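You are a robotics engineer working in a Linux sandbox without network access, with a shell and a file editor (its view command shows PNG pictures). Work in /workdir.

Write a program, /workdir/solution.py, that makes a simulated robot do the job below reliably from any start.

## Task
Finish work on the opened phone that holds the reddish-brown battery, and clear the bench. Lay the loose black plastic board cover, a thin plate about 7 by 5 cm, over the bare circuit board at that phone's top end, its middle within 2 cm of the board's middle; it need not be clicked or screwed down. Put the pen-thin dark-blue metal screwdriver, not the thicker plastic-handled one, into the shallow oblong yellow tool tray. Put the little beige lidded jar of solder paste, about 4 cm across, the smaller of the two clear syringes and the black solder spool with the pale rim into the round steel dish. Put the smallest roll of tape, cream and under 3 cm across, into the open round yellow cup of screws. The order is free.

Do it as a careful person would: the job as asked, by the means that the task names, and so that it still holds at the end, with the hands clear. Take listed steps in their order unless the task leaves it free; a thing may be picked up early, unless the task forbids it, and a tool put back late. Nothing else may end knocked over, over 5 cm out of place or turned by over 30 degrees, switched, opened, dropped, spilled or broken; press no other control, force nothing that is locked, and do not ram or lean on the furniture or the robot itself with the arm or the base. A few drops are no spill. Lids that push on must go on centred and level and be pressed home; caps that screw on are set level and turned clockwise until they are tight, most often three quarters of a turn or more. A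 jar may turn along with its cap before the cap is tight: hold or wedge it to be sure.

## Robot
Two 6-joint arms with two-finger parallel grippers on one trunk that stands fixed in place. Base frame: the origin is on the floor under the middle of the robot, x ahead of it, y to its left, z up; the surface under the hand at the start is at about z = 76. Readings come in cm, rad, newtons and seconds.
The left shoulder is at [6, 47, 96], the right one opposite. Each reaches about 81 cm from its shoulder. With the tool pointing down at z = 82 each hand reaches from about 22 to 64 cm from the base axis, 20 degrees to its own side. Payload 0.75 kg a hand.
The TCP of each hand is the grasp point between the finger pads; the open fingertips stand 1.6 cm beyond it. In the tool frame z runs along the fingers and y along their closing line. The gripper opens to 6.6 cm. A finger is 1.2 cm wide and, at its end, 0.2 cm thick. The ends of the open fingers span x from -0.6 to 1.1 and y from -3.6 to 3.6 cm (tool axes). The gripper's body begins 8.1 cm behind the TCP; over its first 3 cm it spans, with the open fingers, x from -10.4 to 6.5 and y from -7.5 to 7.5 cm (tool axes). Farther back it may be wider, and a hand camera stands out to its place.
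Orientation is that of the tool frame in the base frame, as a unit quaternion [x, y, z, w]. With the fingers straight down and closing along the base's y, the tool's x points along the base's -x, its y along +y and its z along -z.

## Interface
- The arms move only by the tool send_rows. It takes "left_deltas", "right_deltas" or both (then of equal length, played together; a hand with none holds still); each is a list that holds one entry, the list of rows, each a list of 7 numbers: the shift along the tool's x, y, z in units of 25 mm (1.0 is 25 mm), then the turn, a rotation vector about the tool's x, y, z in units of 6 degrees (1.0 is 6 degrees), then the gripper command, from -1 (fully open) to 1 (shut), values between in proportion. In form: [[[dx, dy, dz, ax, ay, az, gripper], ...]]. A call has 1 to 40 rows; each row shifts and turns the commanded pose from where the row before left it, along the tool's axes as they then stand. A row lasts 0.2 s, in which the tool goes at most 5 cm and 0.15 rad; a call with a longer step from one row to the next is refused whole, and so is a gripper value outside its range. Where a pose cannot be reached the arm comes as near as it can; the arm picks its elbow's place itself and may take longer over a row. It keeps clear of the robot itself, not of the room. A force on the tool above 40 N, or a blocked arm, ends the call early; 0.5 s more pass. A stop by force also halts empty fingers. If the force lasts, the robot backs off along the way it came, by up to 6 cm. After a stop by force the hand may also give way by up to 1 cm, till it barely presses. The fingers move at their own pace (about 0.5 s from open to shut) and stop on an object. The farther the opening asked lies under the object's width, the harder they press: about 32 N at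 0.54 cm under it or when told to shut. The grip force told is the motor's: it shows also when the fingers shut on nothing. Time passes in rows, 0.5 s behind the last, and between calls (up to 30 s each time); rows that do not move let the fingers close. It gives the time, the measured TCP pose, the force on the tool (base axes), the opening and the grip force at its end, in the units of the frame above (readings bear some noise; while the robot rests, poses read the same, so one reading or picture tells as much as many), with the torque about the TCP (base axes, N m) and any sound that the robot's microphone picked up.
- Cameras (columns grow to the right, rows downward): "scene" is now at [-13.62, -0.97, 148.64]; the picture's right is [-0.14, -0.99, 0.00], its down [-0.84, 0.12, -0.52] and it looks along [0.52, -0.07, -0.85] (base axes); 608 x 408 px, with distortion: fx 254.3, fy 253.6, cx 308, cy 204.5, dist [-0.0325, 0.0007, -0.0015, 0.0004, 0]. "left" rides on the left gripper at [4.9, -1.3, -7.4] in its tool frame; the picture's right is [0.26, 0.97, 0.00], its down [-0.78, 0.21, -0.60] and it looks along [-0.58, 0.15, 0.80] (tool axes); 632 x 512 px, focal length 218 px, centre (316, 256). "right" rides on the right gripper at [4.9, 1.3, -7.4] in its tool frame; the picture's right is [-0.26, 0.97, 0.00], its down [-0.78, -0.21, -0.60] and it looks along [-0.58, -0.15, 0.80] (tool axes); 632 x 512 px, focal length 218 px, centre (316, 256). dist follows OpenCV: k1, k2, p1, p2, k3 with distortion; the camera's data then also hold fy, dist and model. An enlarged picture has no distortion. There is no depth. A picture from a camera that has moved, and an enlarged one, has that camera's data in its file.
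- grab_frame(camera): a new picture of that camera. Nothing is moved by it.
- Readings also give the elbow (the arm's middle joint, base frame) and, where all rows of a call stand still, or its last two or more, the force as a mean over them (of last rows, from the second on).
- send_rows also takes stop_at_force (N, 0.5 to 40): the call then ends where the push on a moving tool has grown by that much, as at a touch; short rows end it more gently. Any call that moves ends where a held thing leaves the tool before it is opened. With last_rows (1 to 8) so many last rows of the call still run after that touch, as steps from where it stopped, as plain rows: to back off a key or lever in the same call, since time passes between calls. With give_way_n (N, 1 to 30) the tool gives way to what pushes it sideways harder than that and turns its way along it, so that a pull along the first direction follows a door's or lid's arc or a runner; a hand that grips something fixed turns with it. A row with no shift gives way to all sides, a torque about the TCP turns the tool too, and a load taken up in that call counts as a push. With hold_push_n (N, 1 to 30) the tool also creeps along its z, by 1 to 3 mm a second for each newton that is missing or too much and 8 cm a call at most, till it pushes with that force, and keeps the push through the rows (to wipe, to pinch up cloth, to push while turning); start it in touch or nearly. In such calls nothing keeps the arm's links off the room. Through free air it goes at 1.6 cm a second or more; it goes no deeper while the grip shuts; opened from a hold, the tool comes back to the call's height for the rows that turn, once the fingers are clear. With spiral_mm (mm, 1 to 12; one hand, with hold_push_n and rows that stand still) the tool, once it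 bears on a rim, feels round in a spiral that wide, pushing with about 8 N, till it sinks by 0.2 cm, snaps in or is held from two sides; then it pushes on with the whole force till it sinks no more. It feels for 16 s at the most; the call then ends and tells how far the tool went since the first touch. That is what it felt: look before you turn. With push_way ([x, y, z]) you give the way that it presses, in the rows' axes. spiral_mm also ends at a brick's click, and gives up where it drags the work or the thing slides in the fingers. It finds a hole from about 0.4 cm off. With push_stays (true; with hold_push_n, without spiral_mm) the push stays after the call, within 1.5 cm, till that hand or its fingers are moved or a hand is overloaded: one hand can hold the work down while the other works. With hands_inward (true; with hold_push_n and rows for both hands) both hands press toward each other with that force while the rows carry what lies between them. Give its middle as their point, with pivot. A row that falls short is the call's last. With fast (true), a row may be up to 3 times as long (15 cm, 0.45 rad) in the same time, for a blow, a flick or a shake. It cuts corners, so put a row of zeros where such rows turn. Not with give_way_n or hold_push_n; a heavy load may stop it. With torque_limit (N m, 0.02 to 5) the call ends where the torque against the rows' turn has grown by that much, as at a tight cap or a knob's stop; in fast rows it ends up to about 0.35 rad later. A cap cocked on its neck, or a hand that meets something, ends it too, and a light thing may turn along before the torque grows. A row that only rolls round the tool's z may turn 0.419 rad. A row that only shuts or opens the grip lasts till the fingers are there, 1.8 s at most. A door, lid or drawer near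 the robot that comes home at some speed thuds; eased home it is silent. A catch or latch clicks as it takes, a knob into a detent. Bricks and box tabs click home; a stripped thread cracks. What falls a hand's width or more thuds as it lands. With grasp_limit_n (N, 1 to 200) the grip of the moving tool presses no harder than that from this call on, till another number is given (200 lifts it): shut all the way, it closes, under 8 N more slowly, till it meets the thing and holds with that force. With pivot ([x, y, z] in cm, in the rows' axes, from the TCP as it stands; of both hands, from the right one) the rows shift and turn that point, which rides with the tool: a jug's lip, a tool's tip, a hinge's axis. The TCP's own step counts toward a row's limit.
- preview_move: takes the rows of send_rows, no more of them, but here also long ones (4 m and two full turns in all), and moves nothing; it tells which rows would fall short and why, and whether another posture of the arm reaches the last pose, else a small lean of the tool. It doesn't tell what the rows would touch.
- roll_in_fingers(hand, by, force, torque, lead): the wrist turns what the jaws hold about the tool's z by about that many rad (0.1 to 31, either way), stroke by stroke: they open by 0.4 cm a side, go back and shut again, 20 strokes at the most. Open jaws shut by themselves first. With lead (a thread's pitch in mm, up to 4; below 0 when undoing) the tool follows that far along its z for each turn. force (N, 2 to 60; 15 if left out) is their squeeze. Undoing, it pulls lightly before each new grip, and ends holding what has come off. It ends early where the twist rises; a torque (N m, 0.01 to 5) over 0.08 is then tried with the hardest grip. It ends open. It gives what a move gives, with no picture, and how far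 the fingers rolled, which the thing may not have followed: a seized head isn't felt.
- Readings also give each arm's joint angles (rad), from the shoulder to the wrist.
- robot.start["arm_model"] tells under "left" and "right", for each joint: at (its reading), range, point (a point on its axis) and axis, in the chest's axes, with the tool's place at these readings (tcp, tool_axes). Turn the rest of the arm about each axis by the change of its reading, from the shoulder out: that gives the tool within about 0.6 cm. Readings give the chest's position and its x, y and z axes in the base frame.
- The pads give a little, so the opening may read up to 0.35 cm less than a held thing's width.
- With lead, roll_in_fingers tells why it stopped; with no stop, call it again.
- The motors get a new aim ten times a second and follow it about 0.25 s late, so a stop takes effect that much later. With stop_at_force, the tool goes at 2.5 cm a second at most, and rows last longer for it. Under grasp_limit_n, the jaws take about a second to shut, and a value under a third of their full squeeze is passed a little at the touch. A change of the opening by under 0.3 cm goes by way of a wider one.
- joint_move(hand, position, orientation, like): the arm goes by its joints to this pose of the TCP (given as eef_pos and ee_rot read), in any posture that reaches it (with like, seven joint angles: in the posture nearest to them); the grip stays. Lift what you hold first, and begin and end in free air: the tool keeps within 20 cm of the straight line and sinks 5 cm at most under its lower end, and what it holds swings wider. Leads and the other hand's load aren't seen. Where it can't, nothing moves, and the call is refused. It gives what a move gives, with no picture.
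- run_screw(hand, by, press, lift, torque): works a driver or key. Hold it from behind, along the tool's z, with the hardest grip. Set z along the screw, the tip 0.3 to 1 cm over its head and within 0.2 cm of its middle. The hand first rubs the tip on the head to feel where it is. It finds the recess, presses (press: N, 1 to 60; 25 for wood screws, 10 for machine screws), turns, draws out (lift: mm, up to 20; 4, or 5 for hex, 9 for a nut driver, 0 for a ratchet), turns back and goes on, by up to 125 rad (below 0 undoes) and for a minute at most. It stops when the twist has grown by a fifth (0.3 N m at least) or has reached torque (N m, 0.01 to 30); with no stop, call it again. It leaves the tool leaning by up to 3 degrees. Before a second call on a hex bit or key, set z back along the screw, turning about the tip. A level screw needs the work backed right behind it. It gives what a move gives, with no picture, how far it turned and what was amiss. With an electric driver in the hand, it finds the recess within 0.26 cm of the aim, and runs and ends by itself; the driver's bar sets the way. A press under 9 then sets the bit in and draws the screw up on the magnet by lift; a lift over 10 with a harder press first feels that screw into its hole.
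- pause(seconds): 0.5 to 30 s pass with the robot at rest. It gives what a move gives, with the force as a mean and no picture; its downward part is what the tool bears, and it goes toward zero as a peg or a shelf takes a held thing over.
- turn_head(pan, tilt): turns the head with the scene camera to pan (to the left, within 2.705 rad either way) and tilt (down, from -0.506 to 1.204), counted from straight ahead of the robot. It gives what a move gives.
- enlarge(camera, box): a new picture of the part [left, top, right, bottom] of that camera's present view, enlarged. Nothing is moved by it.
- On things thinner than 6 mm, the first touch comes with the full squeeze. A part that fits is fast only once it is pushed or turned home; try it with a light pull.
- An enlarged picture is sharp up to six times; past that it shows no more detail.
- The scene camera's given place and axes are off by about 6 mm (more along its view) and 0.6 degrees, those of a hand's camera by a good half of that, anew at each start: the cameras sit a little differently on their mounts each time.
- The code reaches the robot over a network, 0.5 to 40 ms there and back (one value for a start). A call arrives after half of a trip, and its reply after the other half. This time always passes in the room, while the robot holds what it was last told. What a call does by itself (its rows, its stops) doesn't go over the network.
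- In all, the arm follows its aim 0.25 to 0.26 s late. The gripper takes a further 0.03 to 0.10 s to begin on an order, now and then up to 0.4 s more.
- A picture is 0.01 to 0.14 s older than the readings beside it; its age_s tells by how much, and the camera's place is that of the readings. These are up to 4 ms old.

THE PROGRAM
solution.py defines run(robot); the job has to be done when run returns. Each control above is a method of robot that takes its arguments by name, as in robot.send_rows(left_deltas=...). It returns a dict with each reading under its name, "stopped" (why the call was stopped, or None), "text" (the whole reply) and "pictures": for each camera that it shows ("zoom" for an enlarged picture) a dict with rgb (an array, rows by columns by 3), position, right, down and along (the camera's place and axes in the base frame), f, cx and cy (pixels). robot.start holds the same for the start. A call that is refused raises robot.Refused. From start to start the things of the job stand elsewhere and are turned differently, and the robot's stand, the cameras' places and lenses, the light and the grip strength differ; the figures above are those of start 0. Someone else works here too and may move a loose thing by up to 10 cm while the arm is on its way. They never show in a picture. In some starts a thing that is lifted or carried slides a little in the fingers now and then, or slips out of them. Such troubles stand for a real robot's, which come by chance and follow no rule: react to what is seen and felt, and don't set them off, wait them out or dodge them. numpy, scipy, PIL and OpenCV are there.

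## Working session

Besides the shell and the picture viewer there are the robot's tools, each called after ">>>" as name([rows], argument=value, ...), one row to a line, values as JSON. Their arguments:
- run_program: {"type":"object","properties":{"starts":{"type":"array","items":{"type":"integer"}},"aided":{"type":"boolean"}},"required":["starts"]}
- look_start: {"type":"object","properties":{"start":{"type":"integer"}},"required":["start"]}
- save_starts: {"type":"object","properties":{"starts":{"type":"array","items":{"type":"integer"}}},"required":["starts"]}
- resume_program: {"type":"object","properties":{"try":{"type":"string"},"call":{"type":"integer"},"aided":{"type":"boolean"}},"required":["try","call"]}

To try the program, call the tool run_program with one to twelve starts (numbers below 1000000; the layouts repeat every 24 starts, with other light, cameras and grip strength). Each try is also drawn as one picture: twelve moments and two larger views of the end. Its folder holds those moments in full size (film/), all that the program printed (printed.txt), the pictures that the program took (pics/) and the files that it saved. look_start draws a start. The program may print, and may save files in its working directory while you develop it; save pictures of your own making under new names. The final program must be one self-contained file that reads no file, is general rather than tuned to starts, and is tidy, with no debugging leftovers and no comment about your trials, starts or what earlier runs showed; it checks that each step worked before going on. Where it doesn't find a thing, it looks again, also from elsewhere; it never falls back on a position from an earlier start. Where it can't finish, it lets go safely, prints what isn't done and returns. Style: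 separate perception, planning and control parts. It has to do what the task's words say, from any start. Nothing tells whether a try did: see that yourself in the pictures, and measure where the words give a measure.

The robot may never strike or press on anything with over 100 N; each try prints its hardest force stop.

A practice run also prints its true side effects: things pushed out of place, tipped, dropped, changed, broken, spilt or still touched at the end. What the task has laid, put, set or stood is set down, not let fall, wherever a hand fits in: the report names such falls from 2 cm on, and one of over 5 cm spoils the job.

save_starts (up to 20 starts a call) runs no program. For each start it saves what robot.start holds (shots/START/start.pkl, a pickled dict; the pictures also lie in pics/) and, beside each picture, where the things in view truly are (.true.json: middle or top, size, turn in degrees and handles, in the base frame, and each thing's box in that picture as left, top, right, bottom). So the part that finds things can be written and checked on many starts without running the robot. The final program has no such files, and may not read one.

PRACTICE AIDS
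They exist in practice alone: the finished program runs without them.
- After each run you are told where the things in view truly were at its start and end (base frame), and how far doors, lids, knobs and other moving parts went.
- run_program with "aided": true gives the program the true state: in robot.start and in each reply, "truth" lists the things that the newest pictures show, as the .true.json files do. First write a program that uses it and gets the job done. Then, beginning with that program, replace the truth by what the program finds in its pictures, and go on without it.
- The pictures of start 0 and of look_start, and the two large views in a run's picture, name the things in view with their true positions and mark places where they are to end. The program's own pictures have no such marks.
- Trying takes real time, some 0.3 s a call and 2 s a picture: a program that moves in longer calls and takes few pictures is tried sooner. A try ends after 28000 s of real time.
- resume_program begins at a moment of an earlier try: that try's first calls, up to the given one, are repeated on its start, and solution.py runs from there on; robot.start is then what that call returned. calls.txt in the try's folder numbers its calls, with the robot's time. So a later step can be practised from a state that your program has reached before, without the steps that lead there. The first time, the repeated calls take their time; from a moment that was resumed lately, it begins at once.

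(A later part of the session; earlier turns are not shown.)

```bash
cd /workdir && cat src/f_hand.py src/g_model.py src/h_plan.py
```

```text
# ======================================================================================
# Perception: the hand cameras
# ======================================================================================

# What a hand camera sees of the finger on the tool's +y side when the fingers are shut:
# up its outer edge to the tip, along the tip, and back down its inner edge.
FINGER_OUTLINE = np.array([[1.23, 1.46, -0.78], [0.93, -0.03, 1.40],
                           [-0.13, 0.02, 1.58], [-1.15, 0.29, -1.31]])


def finger_outlines(gap):
    one = FINGER_OUTLINE + [0, gap / 2, 0]
    return one, one * [1, -1, 1]


def calibrate_hand_camera(view, tool, gap):
    """The camera's true pose in the tool frame, from where its view shows the fingers."""
    mount = inverse(tool) @ view.pose
    edges = Edges(view.at(mount))
    pieces = np.concatenate([pieces_of(outline, 0.08) for outline in finger_outlines(gap)])
    shift, strength = climb(lambda trials: edges.strength(pieces + trials[:, None, None]).mean(-1),
                            reach=[0.9, 0.9, 1.0], step=[0.09, 0.09, 0.125])
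    return shifted(mount, -shift), strength


def without_fingers(view, mount, gap):
    """The hand view with the fingers and the gripper's rail masked."""
    free = view.free.copy()
    for outline in finger_outlines(gap):
        outer, apex, kink, inner = view.at(mount).project(outline)
        corners = np.array([apex + 12 * (outer - apex), apex, kink, kink + 12 * (inner - kink)])
        cv2.fillPoly(free, [np.rint(corners).astype(np.int32)], 0)
    free[int(0.85 * len(free)):] = 0
    return replace(view, free=cv2.erode(free, np.ones((7, 7), np.uint8)))


def register(view, survey, sure):
    """The hand view at its camera's true pose in the survey's frame; None if it won't match.

    `sure` tells that the pose which the view comes with is already good to some millimetres.
    """
    above = view.position[2] - BENCH_Z
    half = np.clip(above, 10, 20)
    middle = view.position + 0.7 * half * view.pose[:3, 2]
    fine = max(0.055, above / 260)
    passes = [(1.5 * fine, 9, 14, (6, 3, 1.5)), (fine, 4, 11, (1.5, 0.8, 0.5))]
    if not sure:
        passes.insert(0, (2.5 * fine, 24, 12, (30, 15, 8, 4, 2)))
    spread = np.array([1.0, 1.0, 1.0, 0.06, 0.06, 0.06])
    for step, reach, stride, scales in passes:
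        grid = Grid(middle, (half + reach * step,) * 2, step)
        here, there = match_patches(survey.view, view, grid, 10, reach, stride, 0.5)
        heights = survey.seen_height(here)
        keep = heights < 2.5
        if keep.sum() < 20:
            return None
        bare = heights[keep] < 0.2
        points = survey.view.slide(here[keep], BENCH_Z + np.where(bare, 0, heights[keep]))
        pixels, trust = view.project(there[keep]), np.where(bare, 1, 0.4)[:, None]

        def misfit(error):
            return trust * (view.nudged(error).project(points) - pixels)

        error = robust_fit(misfit, spread, scales)
        agreeing = np.sum(np.linalg.norm(misfit(error), axis=1) < 0.8)
        view = view.nudged(error)
    register.info = (int(keep.sum()), int(bare.sum()), int(agreeing))
    return view if agreeing >= max(20, 0.3 * keep.sum()) else None


class Glance:
    """What a hand view at its true pose tells of the bench."""

    def __init__(self, view, survey):
        self.view, self.survey = view, survey
        centre = view.position + 8 * view.pose[:3, 2]
        grid = Grid(centre, (14, 14), 0.2)
        (own, seen), (surveyed, covered) = view.top_view(grid), survey.view.top_view(grid)
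        both = seen & covered
        gain = survey.gain * darker_third((own, both)) / darker_third((surveyed, both))
        self.finder = Finder([view], gain, centre, (18, 18))

    def confirm(self, thing, reach=0.45):
        """The thing set on its edges, if it still shows near that place; else None."""
        seen = self.finder.snap(thing, reach)
        return seen if seen.score >= thing.kind.least_edges else None

    def find(self, kind):
        return self.finder.find(kind, self.survey.level_under)


# ======================================================================================
# Planning: the arms and the space round them
# ======================================================================================

FINGER_TIP = 1.55       # how far the finger tips stand beyond the TCP
PAD_MIDDLE = 0.35       # the tool x of the middle of the pads
WIDEST_GAP = 6.6
# Balls (x, y, z, radius) in the tool frame that cover the hand behind its fingers.
HAND_BALLS = np.array(
    [[0, y, -9.7, 2.0] for y in (-6, -3, 0, 3, 6)] + [[4.9, y, -8.0, 2.0] for y in (-1.3, 1.3)]
    + [[-4, 0, -11, 3.0], [-8, 1.2, -11, 2.9], [-8, -1.2, -11, 2.9], [3, 0, -11.5, 3.0],
       [0, 0, -15, 3.8], [0, 0, -20, 3.8]])
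# The robot's own base plate: its front edge and its top.
PLATE_FRONT, PLATE_TOP = 18.5, 83.5


def finger_points(gap):
    """Points on the skin of both fingers, in the tool frame."""
    back = np.array([0, 0.4, 0.8, 1.3, 1.8, 2.4, 3.0, 3.7, 4.4, 5.2])
    sides, faces = (-0.15 - 0.4 * back, 0.95 + 0.25 * back), (0 * back, 0.2 + 0.33 * back)
    lines = [(x, y) for x in sides for y in faces] + [(np.mean(sides, 0), faces[1])]
    one = np.concatenate([np.column_stack([x, gap / 2 + y, FINGER_TIP - back]) for x, y in lines])
    return np.concatenate([one, one * [1, -1, 1]])


def angle_about(axis, start, end):
    """The turn about the axis that brings `start` over `end`."""
    start, end = (np.cross(axis, vector) for vector in (start, end))
    return np.arctan2(np.cross(start, end) @ axis, np.sum(start * end, -1))


def rotated(rotations, vectors):
    return np.einsum("...ij,...j->...i", rotations, vectors)


class ArmModel:
    """Kinematics of an arm with a shoulder, an elbow and a ball wrist, for stacks of poses."""

    def __init__(self, model, chest):
        limits = np.array(model["range"])
        self.real = limits[:, 1] > limits[:, 0]
        self.limits, self.at = limits[self.real], np.array(model["at"])[self.real]
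        self.axes = unit(np.array(model["axis"])[self.real] @ chest[:3, :3].T)
        _, self.shoulder, elbow, _, wrist, _ = carry(chest, np.array(model["point"])[self.real])
        self.upper, self.fore = elbow - self.shoulder, wrist - elbow
        self.tool = Rotation.from_matrix(chest[:3, :3] @ np.transpose(model["tool_axes"])).as_matrix()
        self.hand = self.tool.T @ (carry(chest, model["tcp"]) - wrist)
        self.lengths = np.linalg.norm([self.upper, self.fore], axis=1)

    def forward(self, joints):
        """Tool poses, elbows and wrists."""
        rotation, places = np.eye(3), [self.shoulder]
        for axis, angles, link in zip(self.axes, (joints - self.at).T,
                                      (None, self.upper, self.fore, None, None, None)):
            rotation = rotation @ turns(axis, angles)
            if link is not None:
                places.append(places[-1] + rotation @ link)
        rotation = rotation @ self.tool
        return pose_of(places[2] + rotation @ self.hand, rotation), places[1], places[2]

    def inverse(self, poses):
        """Joint angles, with the elbow and the wrist bent as at the start, and the reach to spare."""
        axes, rotations = self.axes, poses[..., :3, :3]
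        wrists = poses[..., :3, 3] - rotations @ self.hand - self.shoulder
        spans = np.linalg.norm(wrists, axis=-1)
        cosines = (spans ** 2 - np.sum(self.lengths ** 2)) / (2 * np.prod(self.lengths))
        bent = angle_about(axes[2], self.upper, self.fore)
        swing = angle_about(axes[0], self.upper + self.fore, wrists)
        elbow = np.sign(bent) * np.arccos(np.clip(cosines, -1, 1)) - bent
        lift = angle_about(axes[1], self.upper + turns(axes[2], elbow) @ self.fore,
                           rotated(turns(axes[0], -swing), wrists))
        rest = (turns(axes[2], -elbow) @ turns(axes[1], -lift) @ turns(axes[0], -swing)
                @ rotations @ self.tool.T)
        bent, aims = angle_about(axes[4], axes[3], axes[5]), rest @ axes[5]
        bend = np.sign(bent) * np.arccos(np.clip(aims @ axes[3], -1, 1)) - bent
        twist = angle_about(axes[3], turns(axes[4], bend) @ axes[5], aims)
        roll = angle_about(axes[5], axes[4], turns(axes[4], -bend) @ turns(axes[3], -twist) @ rest @ axes[4])
        joints = wrapped(self.at + np.stack([swing, lift, elbow, twist, bend, roll], -1))
        return joints, self.lengths.sum() - spans

    def play(self, joints):
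        """How far the joints are from their stops and from a straight wrist."""
        stops = np.minimum(joints - self.limits[:, 0], self.limits[:, 1] - joints)
        return np.minimum(np.delete(stops, 2, -1).min(-1), np.abs(joints[..., 4]) - 0.25)

    def balls(self, joints):
        """Centres and radii of balls that cover the arm, which has a corner behind its elbow."""
        _, elbows, wrists = self.forward(joints)
        upper, fore = elbows - self.shoulder, wrists - elbows
        corners = elbows + 5.9 * unit(np.cross(upper, np.cross(upper, fore))) - 1.2 * unit(upper)
        centres = [self.shoulder + part * (corners - self.shoulder) for part in (0.6, 0.73, 0.86, 1)]
        centres += [elbows + part * fore for part in np.linspace(0, 0.88, 8)]
        return np.stack(centres, 1), np.array([2.5, 2.5, 2.5, 3.5, 4.3, 3.2, 2.5, 2.5, 2.5, 2.8, 3.3, 3.3])


class Space:
    """Distances to obstacles within a box: to points that hang, and to those that stand on its floor."""

    def __init__(self, low, high, step, standing, hanging=np.zeros((0, 3))):
        self.low, self.step = np.asarray(low, float), step
        shape = np.ceil((high - self.low) / step).astype(int) + 1

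        def filled(points):
            cells = np.rint((points - self.low) / step).astype(int)
            cells[:, 2] = np.minimum(cells[:, 2], shape[2] - 1)
            volume = np.zeros(shape, bool)
            volume[tuple(cells[np.all((cells >= 0) & (cells < shape), 1)].T)] = True
            return volume

        taken = np.logical_or.accumulate(filled(standing)[..., ::-1], 2)[..., ::-1] | filled(hanging)
        self.distances = (ndimage.distance_transform_edt(~taken, step).astype(np.float32)
                          if taken.any() else np.full(shape, 99, np.float32))

    def distance(self, points):
        cells = np.moveaxis((points - self.low) / self.step, -1, 0)
        return ndimage.map_coordinates(self.distances, cells, order=1, mode="nearest")


def room_space(room, clutter):
    """The space of the room's points, the bench with its clutter and the robot's base plate."""
    floor = Grid((38, 0), (38, 62), 0.8).all_points().reshape(-1, 3)
    floor[floor[:, 0] < PLATE_FRONT, 2] = PLATE_TOP
    room = room[(room[:, 0] > PLATE_FRONT + 2) & (room[:, 2] > BENCH_Z + 6)]
    high = room[room[:, 2] > BENCH_Z + 24][::3]
    hanging = np.concatenate([high + drop * UP for drop in range(-4, 5)])
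    standing = np.concatenate([floor, clutter, room[room[:, 2] <= BENCH_Z + 24]])
    return Space((0, -62, BENCH_Z), (76, 62, BENCH_Z + 64), 1.0, standing, hanging)


def near_space(centre, level, points):
    """The fine space round a place, of all that stands above its level."""
    return Space((*(centre[:2] - 9), level), (*(centre[:2] + 9), level + 7), 0.15,
                 points[points[:, 2] > level + 0.3])


# ======================================================================================
# Planning: grasps, resting places and ways
# ======================================================================================

@dataclass(frozen=True)
class Grip:
    """How a kind of thing is held: across its y, at a spot that the tips reach past by `depth`."""
    width: float
    spot: tuple
    depth: float
    force: float
    tilts: tuple = (0, 10, 20, 27, 33, 39)

    @property
    def opening(self):
        return min(self.width + 1.5, WIDEST_GAP)

    @property
    def release(self):
        return self.width + 0.55


GRIPS = {
    COVER: Grip(5.0, (0, 0, 0.1), 0.2, 12, tilts=(0, 10)),
    SCREWDRIVER: Grip(0.9, (1.5, 0, 0), 0.33, 15, tilts=(0, 10, 20, 30)),
    SYRINGE: Grip(0.95, (0.2, 0, 0), 0.33, 12, tilts=(0, 10, 20, 30)),
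    TAPE: Grip(2.66, (0, 0, 0.85), 0.4, 10),
    SPOOL: Grip(4.05, (0, 0, 2.1), 0.65, 15),
    JAR: Grip(3.4, (0, 0, 2.4), 0.6, 15),
}
BOARD_MIDDLE = np.array([5.1, 0.0, 0.9])   # in the phone's frame, as high as its battery
HOVER = 5.0                                # how far over a thing the hand stops to look
CARRY_GAP = 1.3                            # how far over all below a thing is carried


def strain(spare, least, ample):
    """The cost of having so little to spare: none from `ample` on, 1 at `least`, endless below."""
    return np.where(spare < least, np.inf, np.clip((ample - spare) / (ample - least), 0, 1) ** 2)


def grasps(kind):
    """Tool poses in the thing's frame, each with its cost."""
    grip = GRIPS[kind]
    for tilt in sorted({sign * tilt for tilt in grip.tilts for sign in (1, -1)}):
        for flip in (0, np.pi) if kind.period else (0,):
            rotation = turn(flip * UP) @ turn([0, np.radians(tilt), 0]) @ DOWN
            pads = rotation @ [PAD_MIDDLE, 0, FINGER_TIP - grip.depth]
            yield pose_of(grip.spot - pads, rotation), (tilt / (1.5 * max(grip.tilts))) ** 2


def like_poses(kind, poses):
    """The poses, turned in all ways that leave the thing as it is, with a cost and a source each."""
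    if kind.radius:
        angles = np.radians([-20, -10, 0, 10, 20])
        spins, costs = turns([1, 0, 0], angles), 2.5 * angles ** 2
    else:
        angles = np.arange(0, 2 * np.pi, kind.period or np.radians(12))
        spins, costs = turns(UP, angles), 0 * angles
    spun = (poses[:, None] @ pose_of(np.zeros(3), spins)).reshape(-1, 4, 4)
    return spun, np.tile(costs, len(poses)), np.repeat(np.arange(len(poses)), len(angles))


def skin(kind):
    """Points on the thing's skin, in its frame."""
    points = kind.outline[:, 0]
    if kind is SCREWDRIVER:
        points = np.concatenate([points, pieces_of([(-5.4, 0, 0), (-2.5, 0, 0)])[:, 0]])
    if kind.radius:
        return np.concatenate([points[::2], points[1::2, [0, 2, 1]]])
    return np.concatenate([points, points * [1, 1, 0]])


def walls(vessel):
    """Points close together on the rim and the wall of a vessel."""
    lines = vessel.kind.outline
    if vessel.kind in FLOORS:
        rim = vessel.kind.bounds[1]
        lines = np.concatenate([circle(rim[0] - 0.1 - 0.45 * (1 - part), part * rim[2])
                                for part in np.linspace(0.25, 1, 4)] + [circle(rim[0], rim[2])])
    return carry(vessel.pose, np.linspace(lines[:, 0], lines[:, 1], 5).reshape(-1, 3))


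@dataclass(frozen=True)
class Choice:
    """A pose of the tool, the thing's pose that goes with it, and what they cost."""
    tool: np.ndarray
    thing: np.ndarray
    joints: np.ndarray
    cost: float


class Planner:
    """Chooses hands, grasps, resting places and ways for the bench as a survey shows it."""

    def __init__(self, survey, room):
        self.survey = survey
        self.vessels = survey.vessels()
        self.tray = survey.find(TRAY)
        self.space = room_space(room, self.obstacles())

    def obstacles(self, *taken_away):
        rims = [walls(vessel) for vessel in self.vessels + [self.tray] if vessel is not None]
        return np.concatenate([self.survey.points_without([*self.vessels, *taken_away])] + rims)

    def posture_cost(self, arm, joints):
        """The cost of the arm's and the hand's nearness to the room, and of joints near a stop."""
        centres, radii = arm.model.balls(joints)
        hand = carry_all(arm.model.forward(joints)[0], HAND_BALLS[:, :3])
        return (2 * strain((self.space.distance(centres) - radii).min(1), 0.8, 4.0)
                + 2 * strain((self.space.distance(hand) - HAND_BALLS[:, 3]).min(1), 0.6, 3.0)
                + strain(arm.model.play(joints), 0.1, 0.45))

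    def reach_cost(self, arm, tools):
        """The cost of having the tool at each of the poses, and the joint angles for it."""
        joints, spare = arm.model.inverse(tools)
        read_joints, read_spare = arm.model.inverse(arm.error.as_read(tools))
        return (self.posture_cost(arm, joints) + 2 * strain(np.minimum(spare, read_spare), 0.7, 5.0)
                + strain(arm.model.play(read_joints), 0.1, 0.2) + 0.01 * joints[:, 5] ** 2), joints

    def best_of(self, arm, things, grasp, costs, count=6):
        """The cheapest few of the thing's poses for the arm, with the hovering over them."""
        order = np.argsort(costs)[:1500]
        order = order[np.isfinite(costs[order])]
        if not len(order):
            return []
        tools = things[order] @ grasp
        low, joints = self.reach_cost(arm, tools)
        totals = costs[order] + 0.7 * low + 0.3 * self.reach_cost(arm, shifted(tools, HOVER * UP))[0]
        _, firsts = np.unique(np.rint(joints[np.argsort(totals), 5] / 0.5), return_index=True)
        return [Choice(tools[i], things[order[i]], joints[i], totals[i])
                for i in np.argsort(totals)[np.sort(firsts)[:count]] if np.isfinite(totals[i])]

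    @staticmethod
    def finger_cost(tools, gap, space, lowest):
        points = carry_all(tools, finger_points(gap))
        return (2 * strain(space.distance(points).min(1), 0.12, 0.6)
                + 0.3 * strain(points[..., 2].min(1) - lowest, -0.1, 0.1))

    def resting_places(self, kind, target, contents):
        """Poses in which the thing may be let go at its target, their costs and the space there."""
        if target.kind is PHONE:
            pose = target.pose @ pose_of(BOARD_MIDDLE, turn(np.pi / 2 * UP))
            poses, costs, _ = like_poses(kind, pose[None])
            return poses, costs, near_space(pose[:3, 3], pose[2, 3] + 0.4, self.obstacles()), pose[2, 3]
        if target.kind in FLOORS:
            level, others = target.level + FLOORS[target.kind], self.survey.points_without(self.vessels + [target])
        else:
            inside = target.outside(self.survey.points) < -1.0
            level = np.percentile(self.survey.points[inside, 2], 75) if inside.any() else target.level + 0.8
            others = self.survey.points_without(self.vessels + [target])
        filling = [carry(thing.pose, np.linspace(0.3, 1, 8)[:, None, None] * [1, 1, 0] * skin(thing.kind)
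                         + skin(thing.kind) * UP).reshape(-1, 3) for thing in contents]
        if target.kind in FLOORS:
            around = Grid(target.position, (7, 7), 0.12).all_points(target.level + target.kind.bounds[1][2])
            filling.append(around[np.abs(target.outside(around) - 0.8) < 0.8])
        space = near_space(target.position, level - 0.2, np.concatenate([others, walls(target), *filling]))
        step, spin = (0.15, 0.04) if target.kind is TRAY else (0.3, 0.2)
        spots = Grid(target.position, [target.kind.reach] * 2, step).all_points(level + kind.radius)
        spots = spots[target.outside(spots) < -0.8 * min(kind.reach, 4.0 if target.kind is TRAY else 2.5)]
        yaws = np.arange(0, kind.period or 0.1, spin)
        poses = pose_of(spots[:, None], turns(UP, yaws)).reshape(-1, 4, 4)
        costs = 2 * strain(space.distance(carry_all(poses, skin(kind))).min(1), 0.1, 0.55)
        poses, costs = poses[np.isfinite(costs)], costs[np.isfinite(costs)]
        if target.kind is DISH and len(contents) < 2:
            floor = Grid(target.position, (3, 3), 0.3).all_points(level + 0.5).reshape(-1, 3)
            floor = floor[target.outside(floor) < -1.5]
            free = space.distance(floor)
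            left = [np.minimum(free, Thing(kind, pose[:3, 3], np.arctan2(pose[1, 0], pose[0, 0])).outside(floor)).max()
                    for pose in poses]
            needed = 1.75 if contents else 2.5
            costs = costs + 2 * strain(np.array(left), needed, needed + 0.5)
        best = np.argsort(costs)[:1200 if kind.period else 300]
        poses, costs = poses[best], costs[best]
        if target.kind is CUP:
            drops = np.array([0, 0.45, 0.9, 1.35])
            poses = np.concatenate([shifted(poses, drop * UP) for drop in drops])
            costs = np.concatenate([costs + 0.6 * drop ** 2 for drop in drops])
        poses, spin_costs, sources = like_poses(kind, poses)
        return poses, costs[sources] + spin_costs, space, level

    def puts(self, arm, kind, grasp, places):
        poses, costs, space, level = places
        lowest = level - 1.0 if kind is COVER else level
        costs = costs + self.finger_cost(poses @ grasp, GRIPS[kind].release, space, lowest)
        return [self.best_of(one, poses, grasp, costs) for one in arm]

    def transfer(self, arms, thing, target, contents):
        """The arm, and the choices for picking the thing up and for putting it down."""
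        kind, options = thing.kind, []
        places = self.resting_places(kind, target, contents)
        starts, start_costs, _ = like_poses(kind, thing.pose[None])
        obstacles = self.obstacles(thing)
        space = near_space(thing.position, thing.level, obstacles)
        lowest = thing.level - 1.0 if kind is COVER else thing.level
        for grasp, grasp_cost in grasps(kind):
            costs = start_costs + self.finger_cost(starts @ grasp, GRIPS[kind].opening, space, lowest)
            picks = [self.best_of(arm, starts, grasp, costs + grasp_cost) for arm in arms]
            if any(picks):
                for arm, own_picks, own_puts in zip(arms, picks, self.puts(arms, kind, grasp, places)):
                    options += [(pick.cost + put.cost + 0.15 * pose_gap(pick.tool, put.tool)[1] ** 2, arm, pick, put)
                                for pick in own_picks for put in own_puts]
        for cost, arm, pick, put in sorted(options, key=lambda option: option[0])[:40]:
            hold = inverse(pick.tool) @ pick.thing
            if self.carry_way(arm, pick.tool, put.tool, kind, hold, obstacles) is not None:
                self.info = cost
                return arm, pick, put
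        raise Trouble(f"no hand can bring the {kind.name} to the {target.kind.name}")

    def carry_way(self, arm, start, end, kind, hold, obstacles):
        """Tool poses that lift a held thing just over all on its way, and bring it above `end`."""
        load = np.concatenate([carry(hold, skin(kind)), finger_points(GRIPS[kind].width)[::10]])
        way = line_of(start, end)
        swept = carry_all(way, load)
        plan = Grid(BENCH_MIDDLE, np.add(BENCH_HALF, 8), 0.5)
        below = np.zeros(plan.shape, np.uint8)
        cells = np.clip(np.rint(plan.cells(swept.reshape(-1, 3))).astype(int), 0, np.array(plan.shape[::-1]) - 1)
        below[cells[:, 1], cells[:, 0]] = 1
        below = cv2.dilate(below, cv2.getStructuringElement(cv2.MORPH_ELLIPSE, (7, 7)))
        tops = np.sort(obstacles[plan.sample(below, obstacles) > 0, 2])
        height = max(tops[-8:-7].max(initial=BENCH_Z) + CARRY_GAP, swept[[0, -1], :, 2].min(1).max() + 2.0)
        for extra in (0, 1.5, 3, 6):
            raised = shifted(way, np.outer(height + extra - swept[..., 2].min(1), UP))
            poses = np.concatenate([line_of(start, raised[0]), raised[1:]])
            costs, joints = self.reach_cost(arm, poses)
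            if np.all(np.isfinite(costs[2:])) and np.abs(np.diff(joints, axis=0)).max() < 0.5:
                return poses
        return None

    def free_way(self, arm, start, end):
        """Tool poses that bring an empty hand from start to end, by the joints and clear of the room."""
        lower = min(start, end, key=lambda pose: pose[2, 3])
        detours = [[]] + [[pose_of((PLATE_FRONT + 10, y, BENCH_Z + 16), lower[:3, :3])] for y in (-10, 0, 10)]
        ways = []
        for rise, detour in product((2, 5, 10, 15), detours):
            first, last = (shifted(pose, rise * UP * (pose[2, 3] < BENCH_Z + 20)) for pose in (start, end))
            joints = arm.model.inverse(np.array([start, first, *detour, last, end]))[0]
            joints = np.concatenate([np.linspace(here, there, int(np.abs(there - here).max() / 0.03) + 2)
                                     for here, there in zip(joints[:-1], joints[1:])])
            poses = arm.model.forward(joints)[0]
            fingers = self.space.distance(carry_all(poses, finger_points(WIDEST_GAP)[::5])).min(1)
            away = np.minimum(*(np.linalg.norm(poses[:, :3, 3] - pose[:3, 3], axis=1) for pose in (start, end))) > 2
            costs = self.posture_cost(arm, joints) + strain(fingers, 1.0, 5.0)
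            ways.append((costs[away].max(initial=0) + 0.003 * len(poses), poses))
        cost, poses = min(ways, key=lambda way: way[0])
        if not np.isfinite(cost):
            raise Trouble(f"the {arm.name} hand has no clear way")
        return poses
```

```bash
cd /workdir && cat src/i_control.py src/j_job.py harness.py st.py build.py; cat t21.py; ls; ls runs
```

```text
# ======================================================================================
# Control
# ======================================================================================

@dataclass(frozen=True, eq=False)
class HandError:
    """How a hand's true pose differs from its reading: by a shift and by a turn on the spot."""
    shift: np.ndarray
    rotation: np.ndarray

    @classmethod
    def of(cls, read, true):
        return cls(true[:3, 3] - read[:3, 3], true[:3, :3] @ read[:3, :3].T)

    def as_true(self, poses):
        return pose_of(poses[..., :3, 3] + self.shift, self.rotation @ poses[..., :3, :3])

    def as_read(self, poses):
        return pose_of(poses[..., :3, 3] - self.shift, self.rotation.T @ poses[..., :3, :3])


class Stopped(Trouble):
    """A move ended early."""


class Arm:
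    """Moves one arm to true poses, in spite of the friction in its joints.

    A joint comes to rest short of its command, by a lag that depends on the way it last turned.
    The lags are learnt as the arm moves, and added to the commands.
    """

    def __init__(self, robot, name):
        start = robot.start
        self.robot, self.name, self.reply = robot, name, start
        chest = pose_of(start["chest position"], np.transpose(start["chest axes"]))
        self.model = ArmModel(start["arm_model"][name], chest)
        self.error = HandError(np.zeros(3), np.eye(3))
        self.lags = np.array([[-0.003, -0.026, -0.009, -0.004, -0.004, -0.004],
                              [0.003, 0.011, 0.009, 0.004, 0.004, 0.004]])
        self.grip, self.force = -1.0, 200
        self.command = None

    def reading(self, name):
        return self.reply[f"{self.name}_{name}"]

    @property
    def read_pose(self):
        return pose_of(self.reading("eef_pos"), Rotation.from_quat(self.reading("ee_rot")).as_matrix())

    @property
    def pose(self):
        return self.error.as_true(self.read_pose)

    @property
    def gap(self):
        return self.reading("finger_gap")

    def take_up_command(self):
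        """Gives the arm a known command, a little above where it stands."""
        goal = shifted(self.read_pose, 0.5 * UP)
        self.reply = self.robot.joint_move(
            hand=self.name, position=goal[:3, 3].tolist(), like=list(self.reading("joint angles")),
            orientation=Rotation.from_matrix(goal[:3, :3]).as_quat().tolist())
        self.command = goal

    def send(self, commands, **options):
        """Runs one row for each commanded pose."""
        for part in np.array_split(np.array(commands), (len(commands) - 1) // 40 + 1):
            rows = []
            for pose in part:
                step = inverse(self.command) @ pose
                rows.append([*(step[:3, 3] / 2.5), *np.degrees(turn_vector(step[:3, :3])) / 6, self.grip])
                self.command = pose
            self.reply = self.robot.send_rows(**{f"{self.name}_deltas": [np.array(rows).tolist()]},
                                              grasp_limit_n=self.force, **options)
            if self.reply["stopped"]:
                self.command = None
                raise Stopped(f"the {self.name} arm stopped: {self.reply['stopped']}")

    def follow(self, way, pace, learn=True):
        """Goes through true poses at up to `pace` cm a row, starting and ending softly."""
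        if self.command is None:
            self.take_up_command()
        way = self.error.as_read(np.asarray(way))
        start = self.model.inverse(self.read_pose)[0]
        aims, spare = self.model.inverse(paced(way, pace))
        if spare.min() < 0.05 or self.model.play(aims).min() < 0:
            raise Trouble(f"the {self.name} hand's way is out of reach")
        held = start
        command = self.model.inverse(self.command)[0]
        ways, commands = np.full(6, -1), []
        for aim in aims:
            turning = np.abs(aim - held) > np.array([1, 1, 1, 2, 2, 4]) * 0.0008
            ways = np.where(turning, aim > held, ways)
            held = np.where(turning, aim, held)
            command = np.where(turning, aim + self.lags[ways, range(6)], command)
            commands.append(command)
        poses = [self.command, *self.model.forward(np.array(commands))[0]]
        self.send(np.concatenate([line_of(here, there, 3.5)[1:] for here, there in zip(poses[:-1], poses[1:])]))
        if learn:
            turned = np.flatnonzero(ways >= 0)
            lags = command - self.model.inverse(self.read_pose)[0]
            self.lags[ways[turned], turned] = np.clip(lags[turned], -0.07, 0.07)

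    def move(self, goal, pace=1.0, learn=True):
        self.follow(line_of(self.pose, goal, 0.5), pace, learn)

    def is_at(self, goal, within):
        distance, angle = pose_gap(self.pose, goal)
        return distance < within and angle < 0.1 * within

    def settle(self, goal, within=0.1):
        """Goes on till the readings show the hand at the goal; for free air only."""
        for _ in range(4):
            if self.is_at(goal, within):
                break
            self.move(goal)

    def set_gap(self, gap, force=200):
        if self.command is None:
            self.take_up_command()
        self.grip, self.force = float(np.clip(1 - 2 * gap / WIDEST_GAP, -1, 1)), force
        self.send([self.command] * 3)


def paced(way, pace):
    """Poses along a way, one for each row, at up to `pace` cm (or 0.04 rad for each) a row."""
    gaps = [pose_gap(here, there) for here, there in zip(way[:-1], way[1:])]
    marks = np.cumsum([0] + [max(distance, angle / 0.04, 1e-6) for distance, angle in gaps])
    poses, done = [], 0.0
    while done < marks[-1]:
        done += min(pace, 0.5 + done, 0.15 + 0.5 * (marks[-1] - done))
        index = min(np.searchsorted(marks, done), len(way) - 1)
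        part = min((done - marks[index - 1]) / (marks[index] - marks[index - 1]), 1)
        poses.append(between(way[index - 1], way[index], part))
    return np.array(poses)


class HandCamera:
    """Looks through a hand's camera, and so learns the hand's true pose."""

    def __init__(self, robot, arm):
        self.robot, self.arm = robot, arm
        view = View.of(robot.start["pictures"][arm.name])
        self.given_mount = inverse(arm.read_pose) @ view.pose
        self.mount, self.strength = calibrate_hand_camera(view, arm.read_pose, arm.gap)
        self.first = view, arm.gap

    def take(self):
        return View.of(self.robot.grab_frame(camera=self.arm.name)["pictures"][self.arm.name])

    def place(self, view, gap, survey, sure):
        """The view at its true pose, or None; the arm's error is set by it."""
        read = view.pose @ inverse(self.given_mount)
        view = without_fingers(view.at(self.arm.error.as_true(read) @ self.mount), self.mount, gap)
        placed = register(view, survey, True) if sure else None
        placed = placed or register(view, survey, False)
        if placed is not None:
            self.arm.error = HandError.of(read, placed.pose @ inverse(self.mount))
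        return placed

    def look(self, survey, sure=False):
        view = self.place(self.take(), self.arm.gap, survey, sure)
        if view is None:
            raise Trouble(f"the {self.arm.name} hand's view does not match the bench")
        return Glance(view, survey)


class Head:
    """Takes enlarged pictures from several pans, whose parallax gives depth."""

    def __init__(self, robot):
        self.robot, self.error = robot, None

    def view(self, pan, tilt, area=None, columns=2):
        """A sharp view of the points of an area, or of all that the camera shows."""
        self.robot.turn_head(pan=pan, tilt=tilt)
        whole = View.of(self.robot.grab_frame(camera="scene")["pictures"]["scene"])
        low, high = np.zeros(2), np.array(whole.free.shape[::-1], float)
        if area is not None:
            pixels = whole.project(area)
            low, high = np.maximum(pixels.min(0), low), np.minimum(pixels.max(0), high)
        size = (high - low) / (columns, 2)
        boxes = [np.r_[np.maximum(low + size * cell - 3, 0), np.minimum(low + size * cell + size + 3, whole.free.shape[::-1])]
                 for cell in np.ndindex(columns, 2)]
        return View.mosaic([
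            View.of(self.robot.enlarge(camera="scene", box=np.rint(box).astype(int).tolist())["pictures"]["zoom"])
            for box in boxes])

    def bench_pair(self):
        area = [[x, y, BENCH_Z] for x in (22, 65) for y in (-30, 30)]
        return [self.view(pan, 0.93, area) for pan in (0.55, -0.55)]

    def first_look(self):
        """The points of the room and a survey of the bench; the camera is calibrated by both."""
        views = [self.view(pan, 0.62) for pan in (0.75, 0.0, -0.75)]
        pairs = [self.bench_pair(), views[:2], views[1:]]
        self.error = calibrate_head(pairs)
        bench, *room = [[view.nudged(self.error) for view in pair] for pair in pairs]
        points = np.concatenate([room_points(*pair) for pair in room])
        return without_strays(points, 1.0, 40), Survey(*bench)

    def survey(self):
        return Survey(*[view.nudged(self.error) for view in self.bench_pair()])


# ======================================================================================
# The job
# ======================================================================================

# The syringe may lean on the spool, and the screwdriver may lie against the tape.
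STEPS = ((COVER, PHONE), (SCREWDRIVER, TRAY), (TAPE, CUP), (SYRINGE, DISH), (SPOOL, DISH), (JAR, DISH))


def park_pose(arm):
    side = np.sign(arm.model.shoulder[1])
    return pose_of((3, 26 * side, 104), turn(-1.7 * side * UP) @ DOWN)


class Job:
    def __init__(self, robot):
        self.head = Head(robot)
        self.arms = [Arm(robot, name) for name in HANDS]
        self.cameras = {arm: HandCamera(robot, arm) for arm in self.arms}
        self.placed = {}

    def begin(self):
        for arm in self.arms:
            joints = arm.model.inverse(np.array([arm.pose, park_pose(arm)]))[0]
            arm.follow(arm.model.forward(np.linspace(*joints, 30))[0], 3.0)
        self.room, self.survey = self.head.first_look()
        for camera in self.cameras.values():
            camera.place(*camera.first, self.survey, False)

    def aim(self, arm, goal, within):
        """Brings the hand to the goal by its camera; gives the last glance."""
        for _ in range(3):
            arm.settle(goal, 0.7 * within)
            glance = self.cameras[arm].look(self.survey, True)
            if arm.is_at(goal, within):
                break
        return glance

    def transfer(self, kind, target_kind):
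        thing, target = self.survey.find(kind), self.survey.find(target_kind)
        planner, grip = Planner(self.survey, self.room), GRIPS[kind]
        contents = [other for other in self.placed.values() if target.outside(other.position) < 0]
        arm, pick, put = planner.transfer(self.arms, thing, target, contents)
        camera = self.cameras[arm]
        try:
            arm.set_gap(grip.opening)
            arm.follow(planner.free_way(arm, arm.pose, shifted(pick.tool, HOVER * UP)), 3.0)
            seen = camera.look(self.survey).confirm(thing)
            if seen is None:
                raise Trouble(f"the {kind.name} is no longer where it was")
            moved = seen.pose @ inverse(thing.pose)
            goal = moved @ pick.tool
            self.aim(arm, shifted(goal, 1.5 * UP), 0.2)
            arm.move(goal, 0.5, learn=False)
            if kind is not COVER:
                arm.settle(goal, 0.12)
            arm.set_gap(0, grip.force)
            if abs(arm.gap - grip.width) > 0.6:
                raise Trouble(f"the fingers missed the {kind.name}")
            hold = inverse(arm.pose) @ moved @ pick.thing
            hold[1, 3] = 0
            goal = put.thing @ inverse(hold)
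            way = planner.carry_way(arm, arm.pose, goal, kind, hold, planner.obstacles(thing))
            arm.follow(way, 1.5)
            glance = camera.look(self.survey)
            glance.confirm(target)
            self.aim(arm, pose_of([*goal[:2, 3], way[-1][2, 3]], goal[:3, :3]), 0.2)
            arm.move(shifted(goal, 0.6 * UP), 0.7)
            arm.settle(shifted(goal, 0.6 * UP), 0.1)
            camera.look(self.survey, True)
            arm.move(goal, 0.4, learn=False)
            arm.set_gap(grip.release)
            self.placed[kind] = Thing(kind, put.thing[:3, 3], np.arctan2(put.thing[1, 0], put.thing[0, 0]))
        finally:
            arm.move(shifted(arm.pose, HOVER * UP), 1.0)
            camera.look(self.survey, True)
            arm.follow(planner.free_way(arm, arm.pose, park_pose(arm)), 3.0)

    def work(self):
        self.begin()
        for kind, target in STEPS:
            try:
                self.transfer(kind, target)
            except Trouble as trouble:
                print(trouble)
            self.survey = self.head.survey()


def run(robot):
    Job(robot).work()
"""dev harness: logging round core.py"""
import sys, time, pickle, os, traceback, importlib.util
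import numpy as np, cv2
np.set_printoptions(precision=2,suppress=True,linewidth=200)
def load():
    spec=importlib.util.spec_from_file_location('core','/workdir/core.py'); C=importlib.util.module_from_spec(spec); sys.modules['core']=C; spec.loader.exec_module(C); return C
def describe(T):
    z=T[:3,2]; return '%s tilt %.1f->%d xh %.1f'%(T[:3,3].round(2),np.degrees(np.arccos(np.clip(-z[2],-1,1))),np.degrees(np.arctan2(z[1],z[0])),np.degrees(np.arctan2(T[1,0],T[0,0])))
def th(t): return 'None' if t is None else '%s %s yaw %.1f pitch %.1f sc %.2f'%(t.kind.name,t.position.round(2),np.degrees(t.yaw),np.degrees(t.pitch),t.score)
def pack(v): return (cv2.imencode('.jpg',v.rgb,[1,97,cv2.IMWRITE_JPEG_SAMPLING_FACTOR,cv2.IMWRITE_JPEG_SAMPLING_FACTOR_444])[1],v.lens,v.pose,cv2.imencode('.png',v.free)[1])
NAMES={'board cover','opened phone','solder paste jar','steel dish','precision screwdriver','tool tray','solder spool','small tape roll','screw cup','small syringe'}
class Spy:
    def __init__(s,robot,log): s._r=robot; s._log=log; s.n=0; s.t=0; s.truth={}; s.start=robot.start; s.Refused=robot.Refused
    def __getattr__(s,name):
        f=getattr(s._r,name)
        def call(**k):
            s.n+=1
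            try: r=f(**k)
            except s._r.Refused as e: s._log('REFUSED',name,e); raise
            s.t=r.get('t',s.t)
            for t in r.get('truth') or []:
                if 'centre' in t: s.truth[t['name']]=(s.n,t)
            if r.get('stopped'): s._log('STOPPED',name,r['stopped'])
            for line in r.get('text','').splitlines():
                if 'sound' in line.lower() or 'hear' in line.lower(): s._log('SOUND',line[:200])
            return r
        return call
def instrument(C,robot):
    out=open('log.txt','w',buffering=1); store=open('store.pkl','wb')
    def log(*a): print('[%d %.0f]'%(spy.n,spy.t),*a,file=out)
    def keep(**k): pickle.dump(dict(k,n=spy.n),store); store.flush()
    spy=Spy(robot,log); state={'survey':0}
    def wrap(cls,name,after=None,before=None):
        f=getattr(cls,name)
        def g(*a,**k):
            if before: before(*a,**k)
            t=time.process_time()
            try: r=f(*a,**k)
            except C.Trouble as e: log('TROUBLE in',name,':',e); raise
            if after: after(r,time.process_time()-t,*a,**k)
            return r
        setattr(cls,name,g)
    def follow(r,t,arm,way,*a,**k):
        g=np.asarray(way)[-1]; p=arm.pose
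        log('  move',arm.name,describe(g),'off',(p[:3,3]-g[:3,3]).round(2),np.degrees(C.turn_vector(p[:3,:3]@g[:3,:3].T)).round(1),'F',arm.reading('ft_force'),'gap',arm.gap)
    wrap(C.Arm,'follow',follow)
    wrap(C.Arm,'set_gap',lambda r,t,arm,*a,**k:log('  grip',arm.name,a,'->',arm.gap,arm.reading('gripper_force'),describe(arm.pose),'F',arm.reading('ft_force')))
    def placed(r,t,cam,view,gap,survey,*a,**k):
        e=cam.arm.error
        log('  look',cam.arm.name,'FAILED' if r is None else '',getattr(C.register,'info',None),'err',e.shift,np.degrees(C.turn_vector(e.rotation)).round(1),'at',describe(cam.arm.pose),'%.1fs'%t)
        keep(what='look',hand=cam.arm.name,view=pack(r or view),ok=r is not None,gap=gap,mount=cam.mount,given=cam.given_mount,tool=cam.arm.pose,read=cam.arm.read_pose,survey=state['survey'],truth={k:v[1] for k,v in spy.truth.items() if v[0]==spy.n})
    wrap(C.HandCamera,'place',placed)
    def tr(t):
        c=[(v[0],v[1]['centre'],v[1].get('yaw'),v[1].get('tilt')) for k,v in spy.truth.items() if t is not None and k.split()[-1]==t.kind.name.split()[-1] and k in NAMES]
        return c or ''
    def seen(tag):
        def after(r,t,gl,a,*b,**k):
            log('  '+tag,th(r),'| from',th(a) if hasattr(a,'kind') else a.name,tr(r),'%.1fs'%t)
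            if r is not None: keep(what='seen',tag=tag,kind=r.kind.name,position=r.position,yaw=r.yaw,pitch=r.pitch,score=r.score)
        return after
    for n in ('confirm','find','find_near','held'):
        if hasattr(C.Glance,n): wrap(C.Glance,n,seen(n))
    def surveyed(r,t,sv,left,right,*a):
        state['survey']+=1; keep(what='survey',views=[pack(left),pack(right)],index=state['survey']); log('SURVEY',state['survey'],'gain',sv.gain,'%.1fs'%t)
    wrap(C.Survey,'__init__',surveyed)
    f0=C.Survey.find
    def find(sv,kind):
        new=kind not in sv.things; r=f0(sv,kind)
        if new: log('  found',th(r) if r else kind.name+' NONE',[round(float(x.score),2) for x in getattr(sv.finder,'info',[])])
        return r
    C.Survey.find=find
    wrap(C.Head,'first_look',lambda r,t,h:(keep(what='room',points=r[0].astype(np.float16)),log('head error',h.error.round(4),len(r[0]),'%.1fs'%t)))
    def planned(r,t,pl,arms,thing,target,*a):
        log('PLAN',thing.kind.name,r[0].name,'costs %.2f %.2f'%(r[1].cost,r[2].cost),'pick',describe(r[1].tool),'put',describe(r[2].tool),r[2].thing[:3,3]-target.position,'%.1fs'%t)
    wrap(C.Planner,'transfer',planned)
    pickle.dump({k:v for k,v in robot.start.items()},open('start.pkl','wb'))
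    C.dev_log=log
    return spy
def run(robot,entry=None):
    C=load(); spy=instrument(C,robot); t=time.time()
    try: (entry or (lambda C,r:C.run(r)))(C,spy)
    except Exception: C.dev_log(traceback.format_exc()); print(traceback.format_exc()[-600:])
    C.dev_log('END real %.0f cpu %.0f'%(time.time()-t,time.process_time()))
from t1 import *
import glob
def unpack(p): return View(cv2.imdecode(p[0],1),p[1],p[2],cv2.imdecode(p[3],0))
def store(run):
    d=glob.glob(f'/workdir/runs/{run}*')[0]; f=open(d+'/store.pkl','rb'); L=[]
    while True:
        try: L.append(pickle.load(f))
        except EOFError: break
    return L,pickle.load(open(d+'/start.pkl','rb'))
def show(im,g=.7): return (255*(im/255.)**g).astype(np.uint8)[...,::-1].copy()
def surveys(L): return [e for e in L if e['what']=='survey']
def top(e,c=(41,4),h=(19,25),step=0.05,z=76.5):
    return show(unpack(e['views'][0]).top_view(Grid(c,h,step),z)[0][::-1,::-1])
KINDS={k.name:k for k in (COVER,SCREWDRIVER,SYRINGE,TAPE,SPOOL,JAR,PHONE,TRAY,DISH,CUP)}
def draw(view,things,centre=None,half=110,scale=3,mask=False):
    im=show(view.rgb)
    if mask: im[view.free==0]//=2
    if centre is None: o=np.zeros(2); crop=im
    else:
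        c=view.project(centre); o=np.rint(c-half); M=np.float32([[1,0,-o[0]],[0,1,-o[1]]]); crop=cv2.warpAffine(im,M,(2*half,2*half))
    crop=cv2.resize(crop,None,fx=scale,fy=scale,interpolation=cv2.INTER_CUBIC)
    for t,col in zip(things,[(0,255,0),(0,0,255),(255,0,255),(255,255,0)]):
        if t is None: continue
        P=view.project(t.outlines(np.zeros((1,5)),view.position)[0])
        for a,b in np.rint(((P-o+.5)*scale-.5)*16).astype(int): cv2.line(crop,tuple(a),tuple(b),col,1,cv2.LINE_AA,4)
    return crop
import glob,sys
src=''.join(open(f).read() for f in sorted(glob.glob('/workdir/src/[a-y]_*.py')))
open('/workdir/core.py','w').write(src)
from t19 import *
for s in map(int,sys.argv[1:]):
    b,P=setup(s); sv=Survey(*[View(*v) for v in b]); rb=Rb(); rb.start=pickle.load(open(f'runs/010_start{s}/start.pkl','rb'))
    arms=[Arm(rb,h) for h in HANDS]; pl=Planner(sv,P); print('start',s)
    tg=sv.find(CUP); places=pl.resting_places(TAPE,tg,[])
    for g,c in grasps(TAPE):
        for arm,puts in zip(arms,pl.puts(arms,TAPE,g,places)):
            if puts: put=puts[0]; print(arm.name,'%.2f'%put.cost,describe(put.tool),(put.thing[:3,3]-tg.position).round(1),explain(pl,arm,put.tool,GRIPS[TAPE].release,places[2],places[3]))
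__pycache__
build.py
core.py
d10.py
dev.py
fr.py
harness.py
pics
plot.py
reg0.py
runs
shots
solution.py
src
st.py
start0
t1.py
t10.py
t11.py
t12.py
t13.py
t14.py
t15.py
t16.py
t17.py
t18.py
t19.py
t2.py
t20.py
t21.py
t3.py
t4.py
t5.py
t6.py
t7.py
t8.py
t9.py
truth.py
v
003_start3
004_start1
005_start1
005_start6
006_start1
007_start2
007_start4
008_start2
009_start0
009_start15
009_start3
009_start7
010_start11
010_start13
010_start2
010_start23
010_start27
010_start31
010_start35
010_start8
011_start0
012_start0
012_start1
012_start2
```

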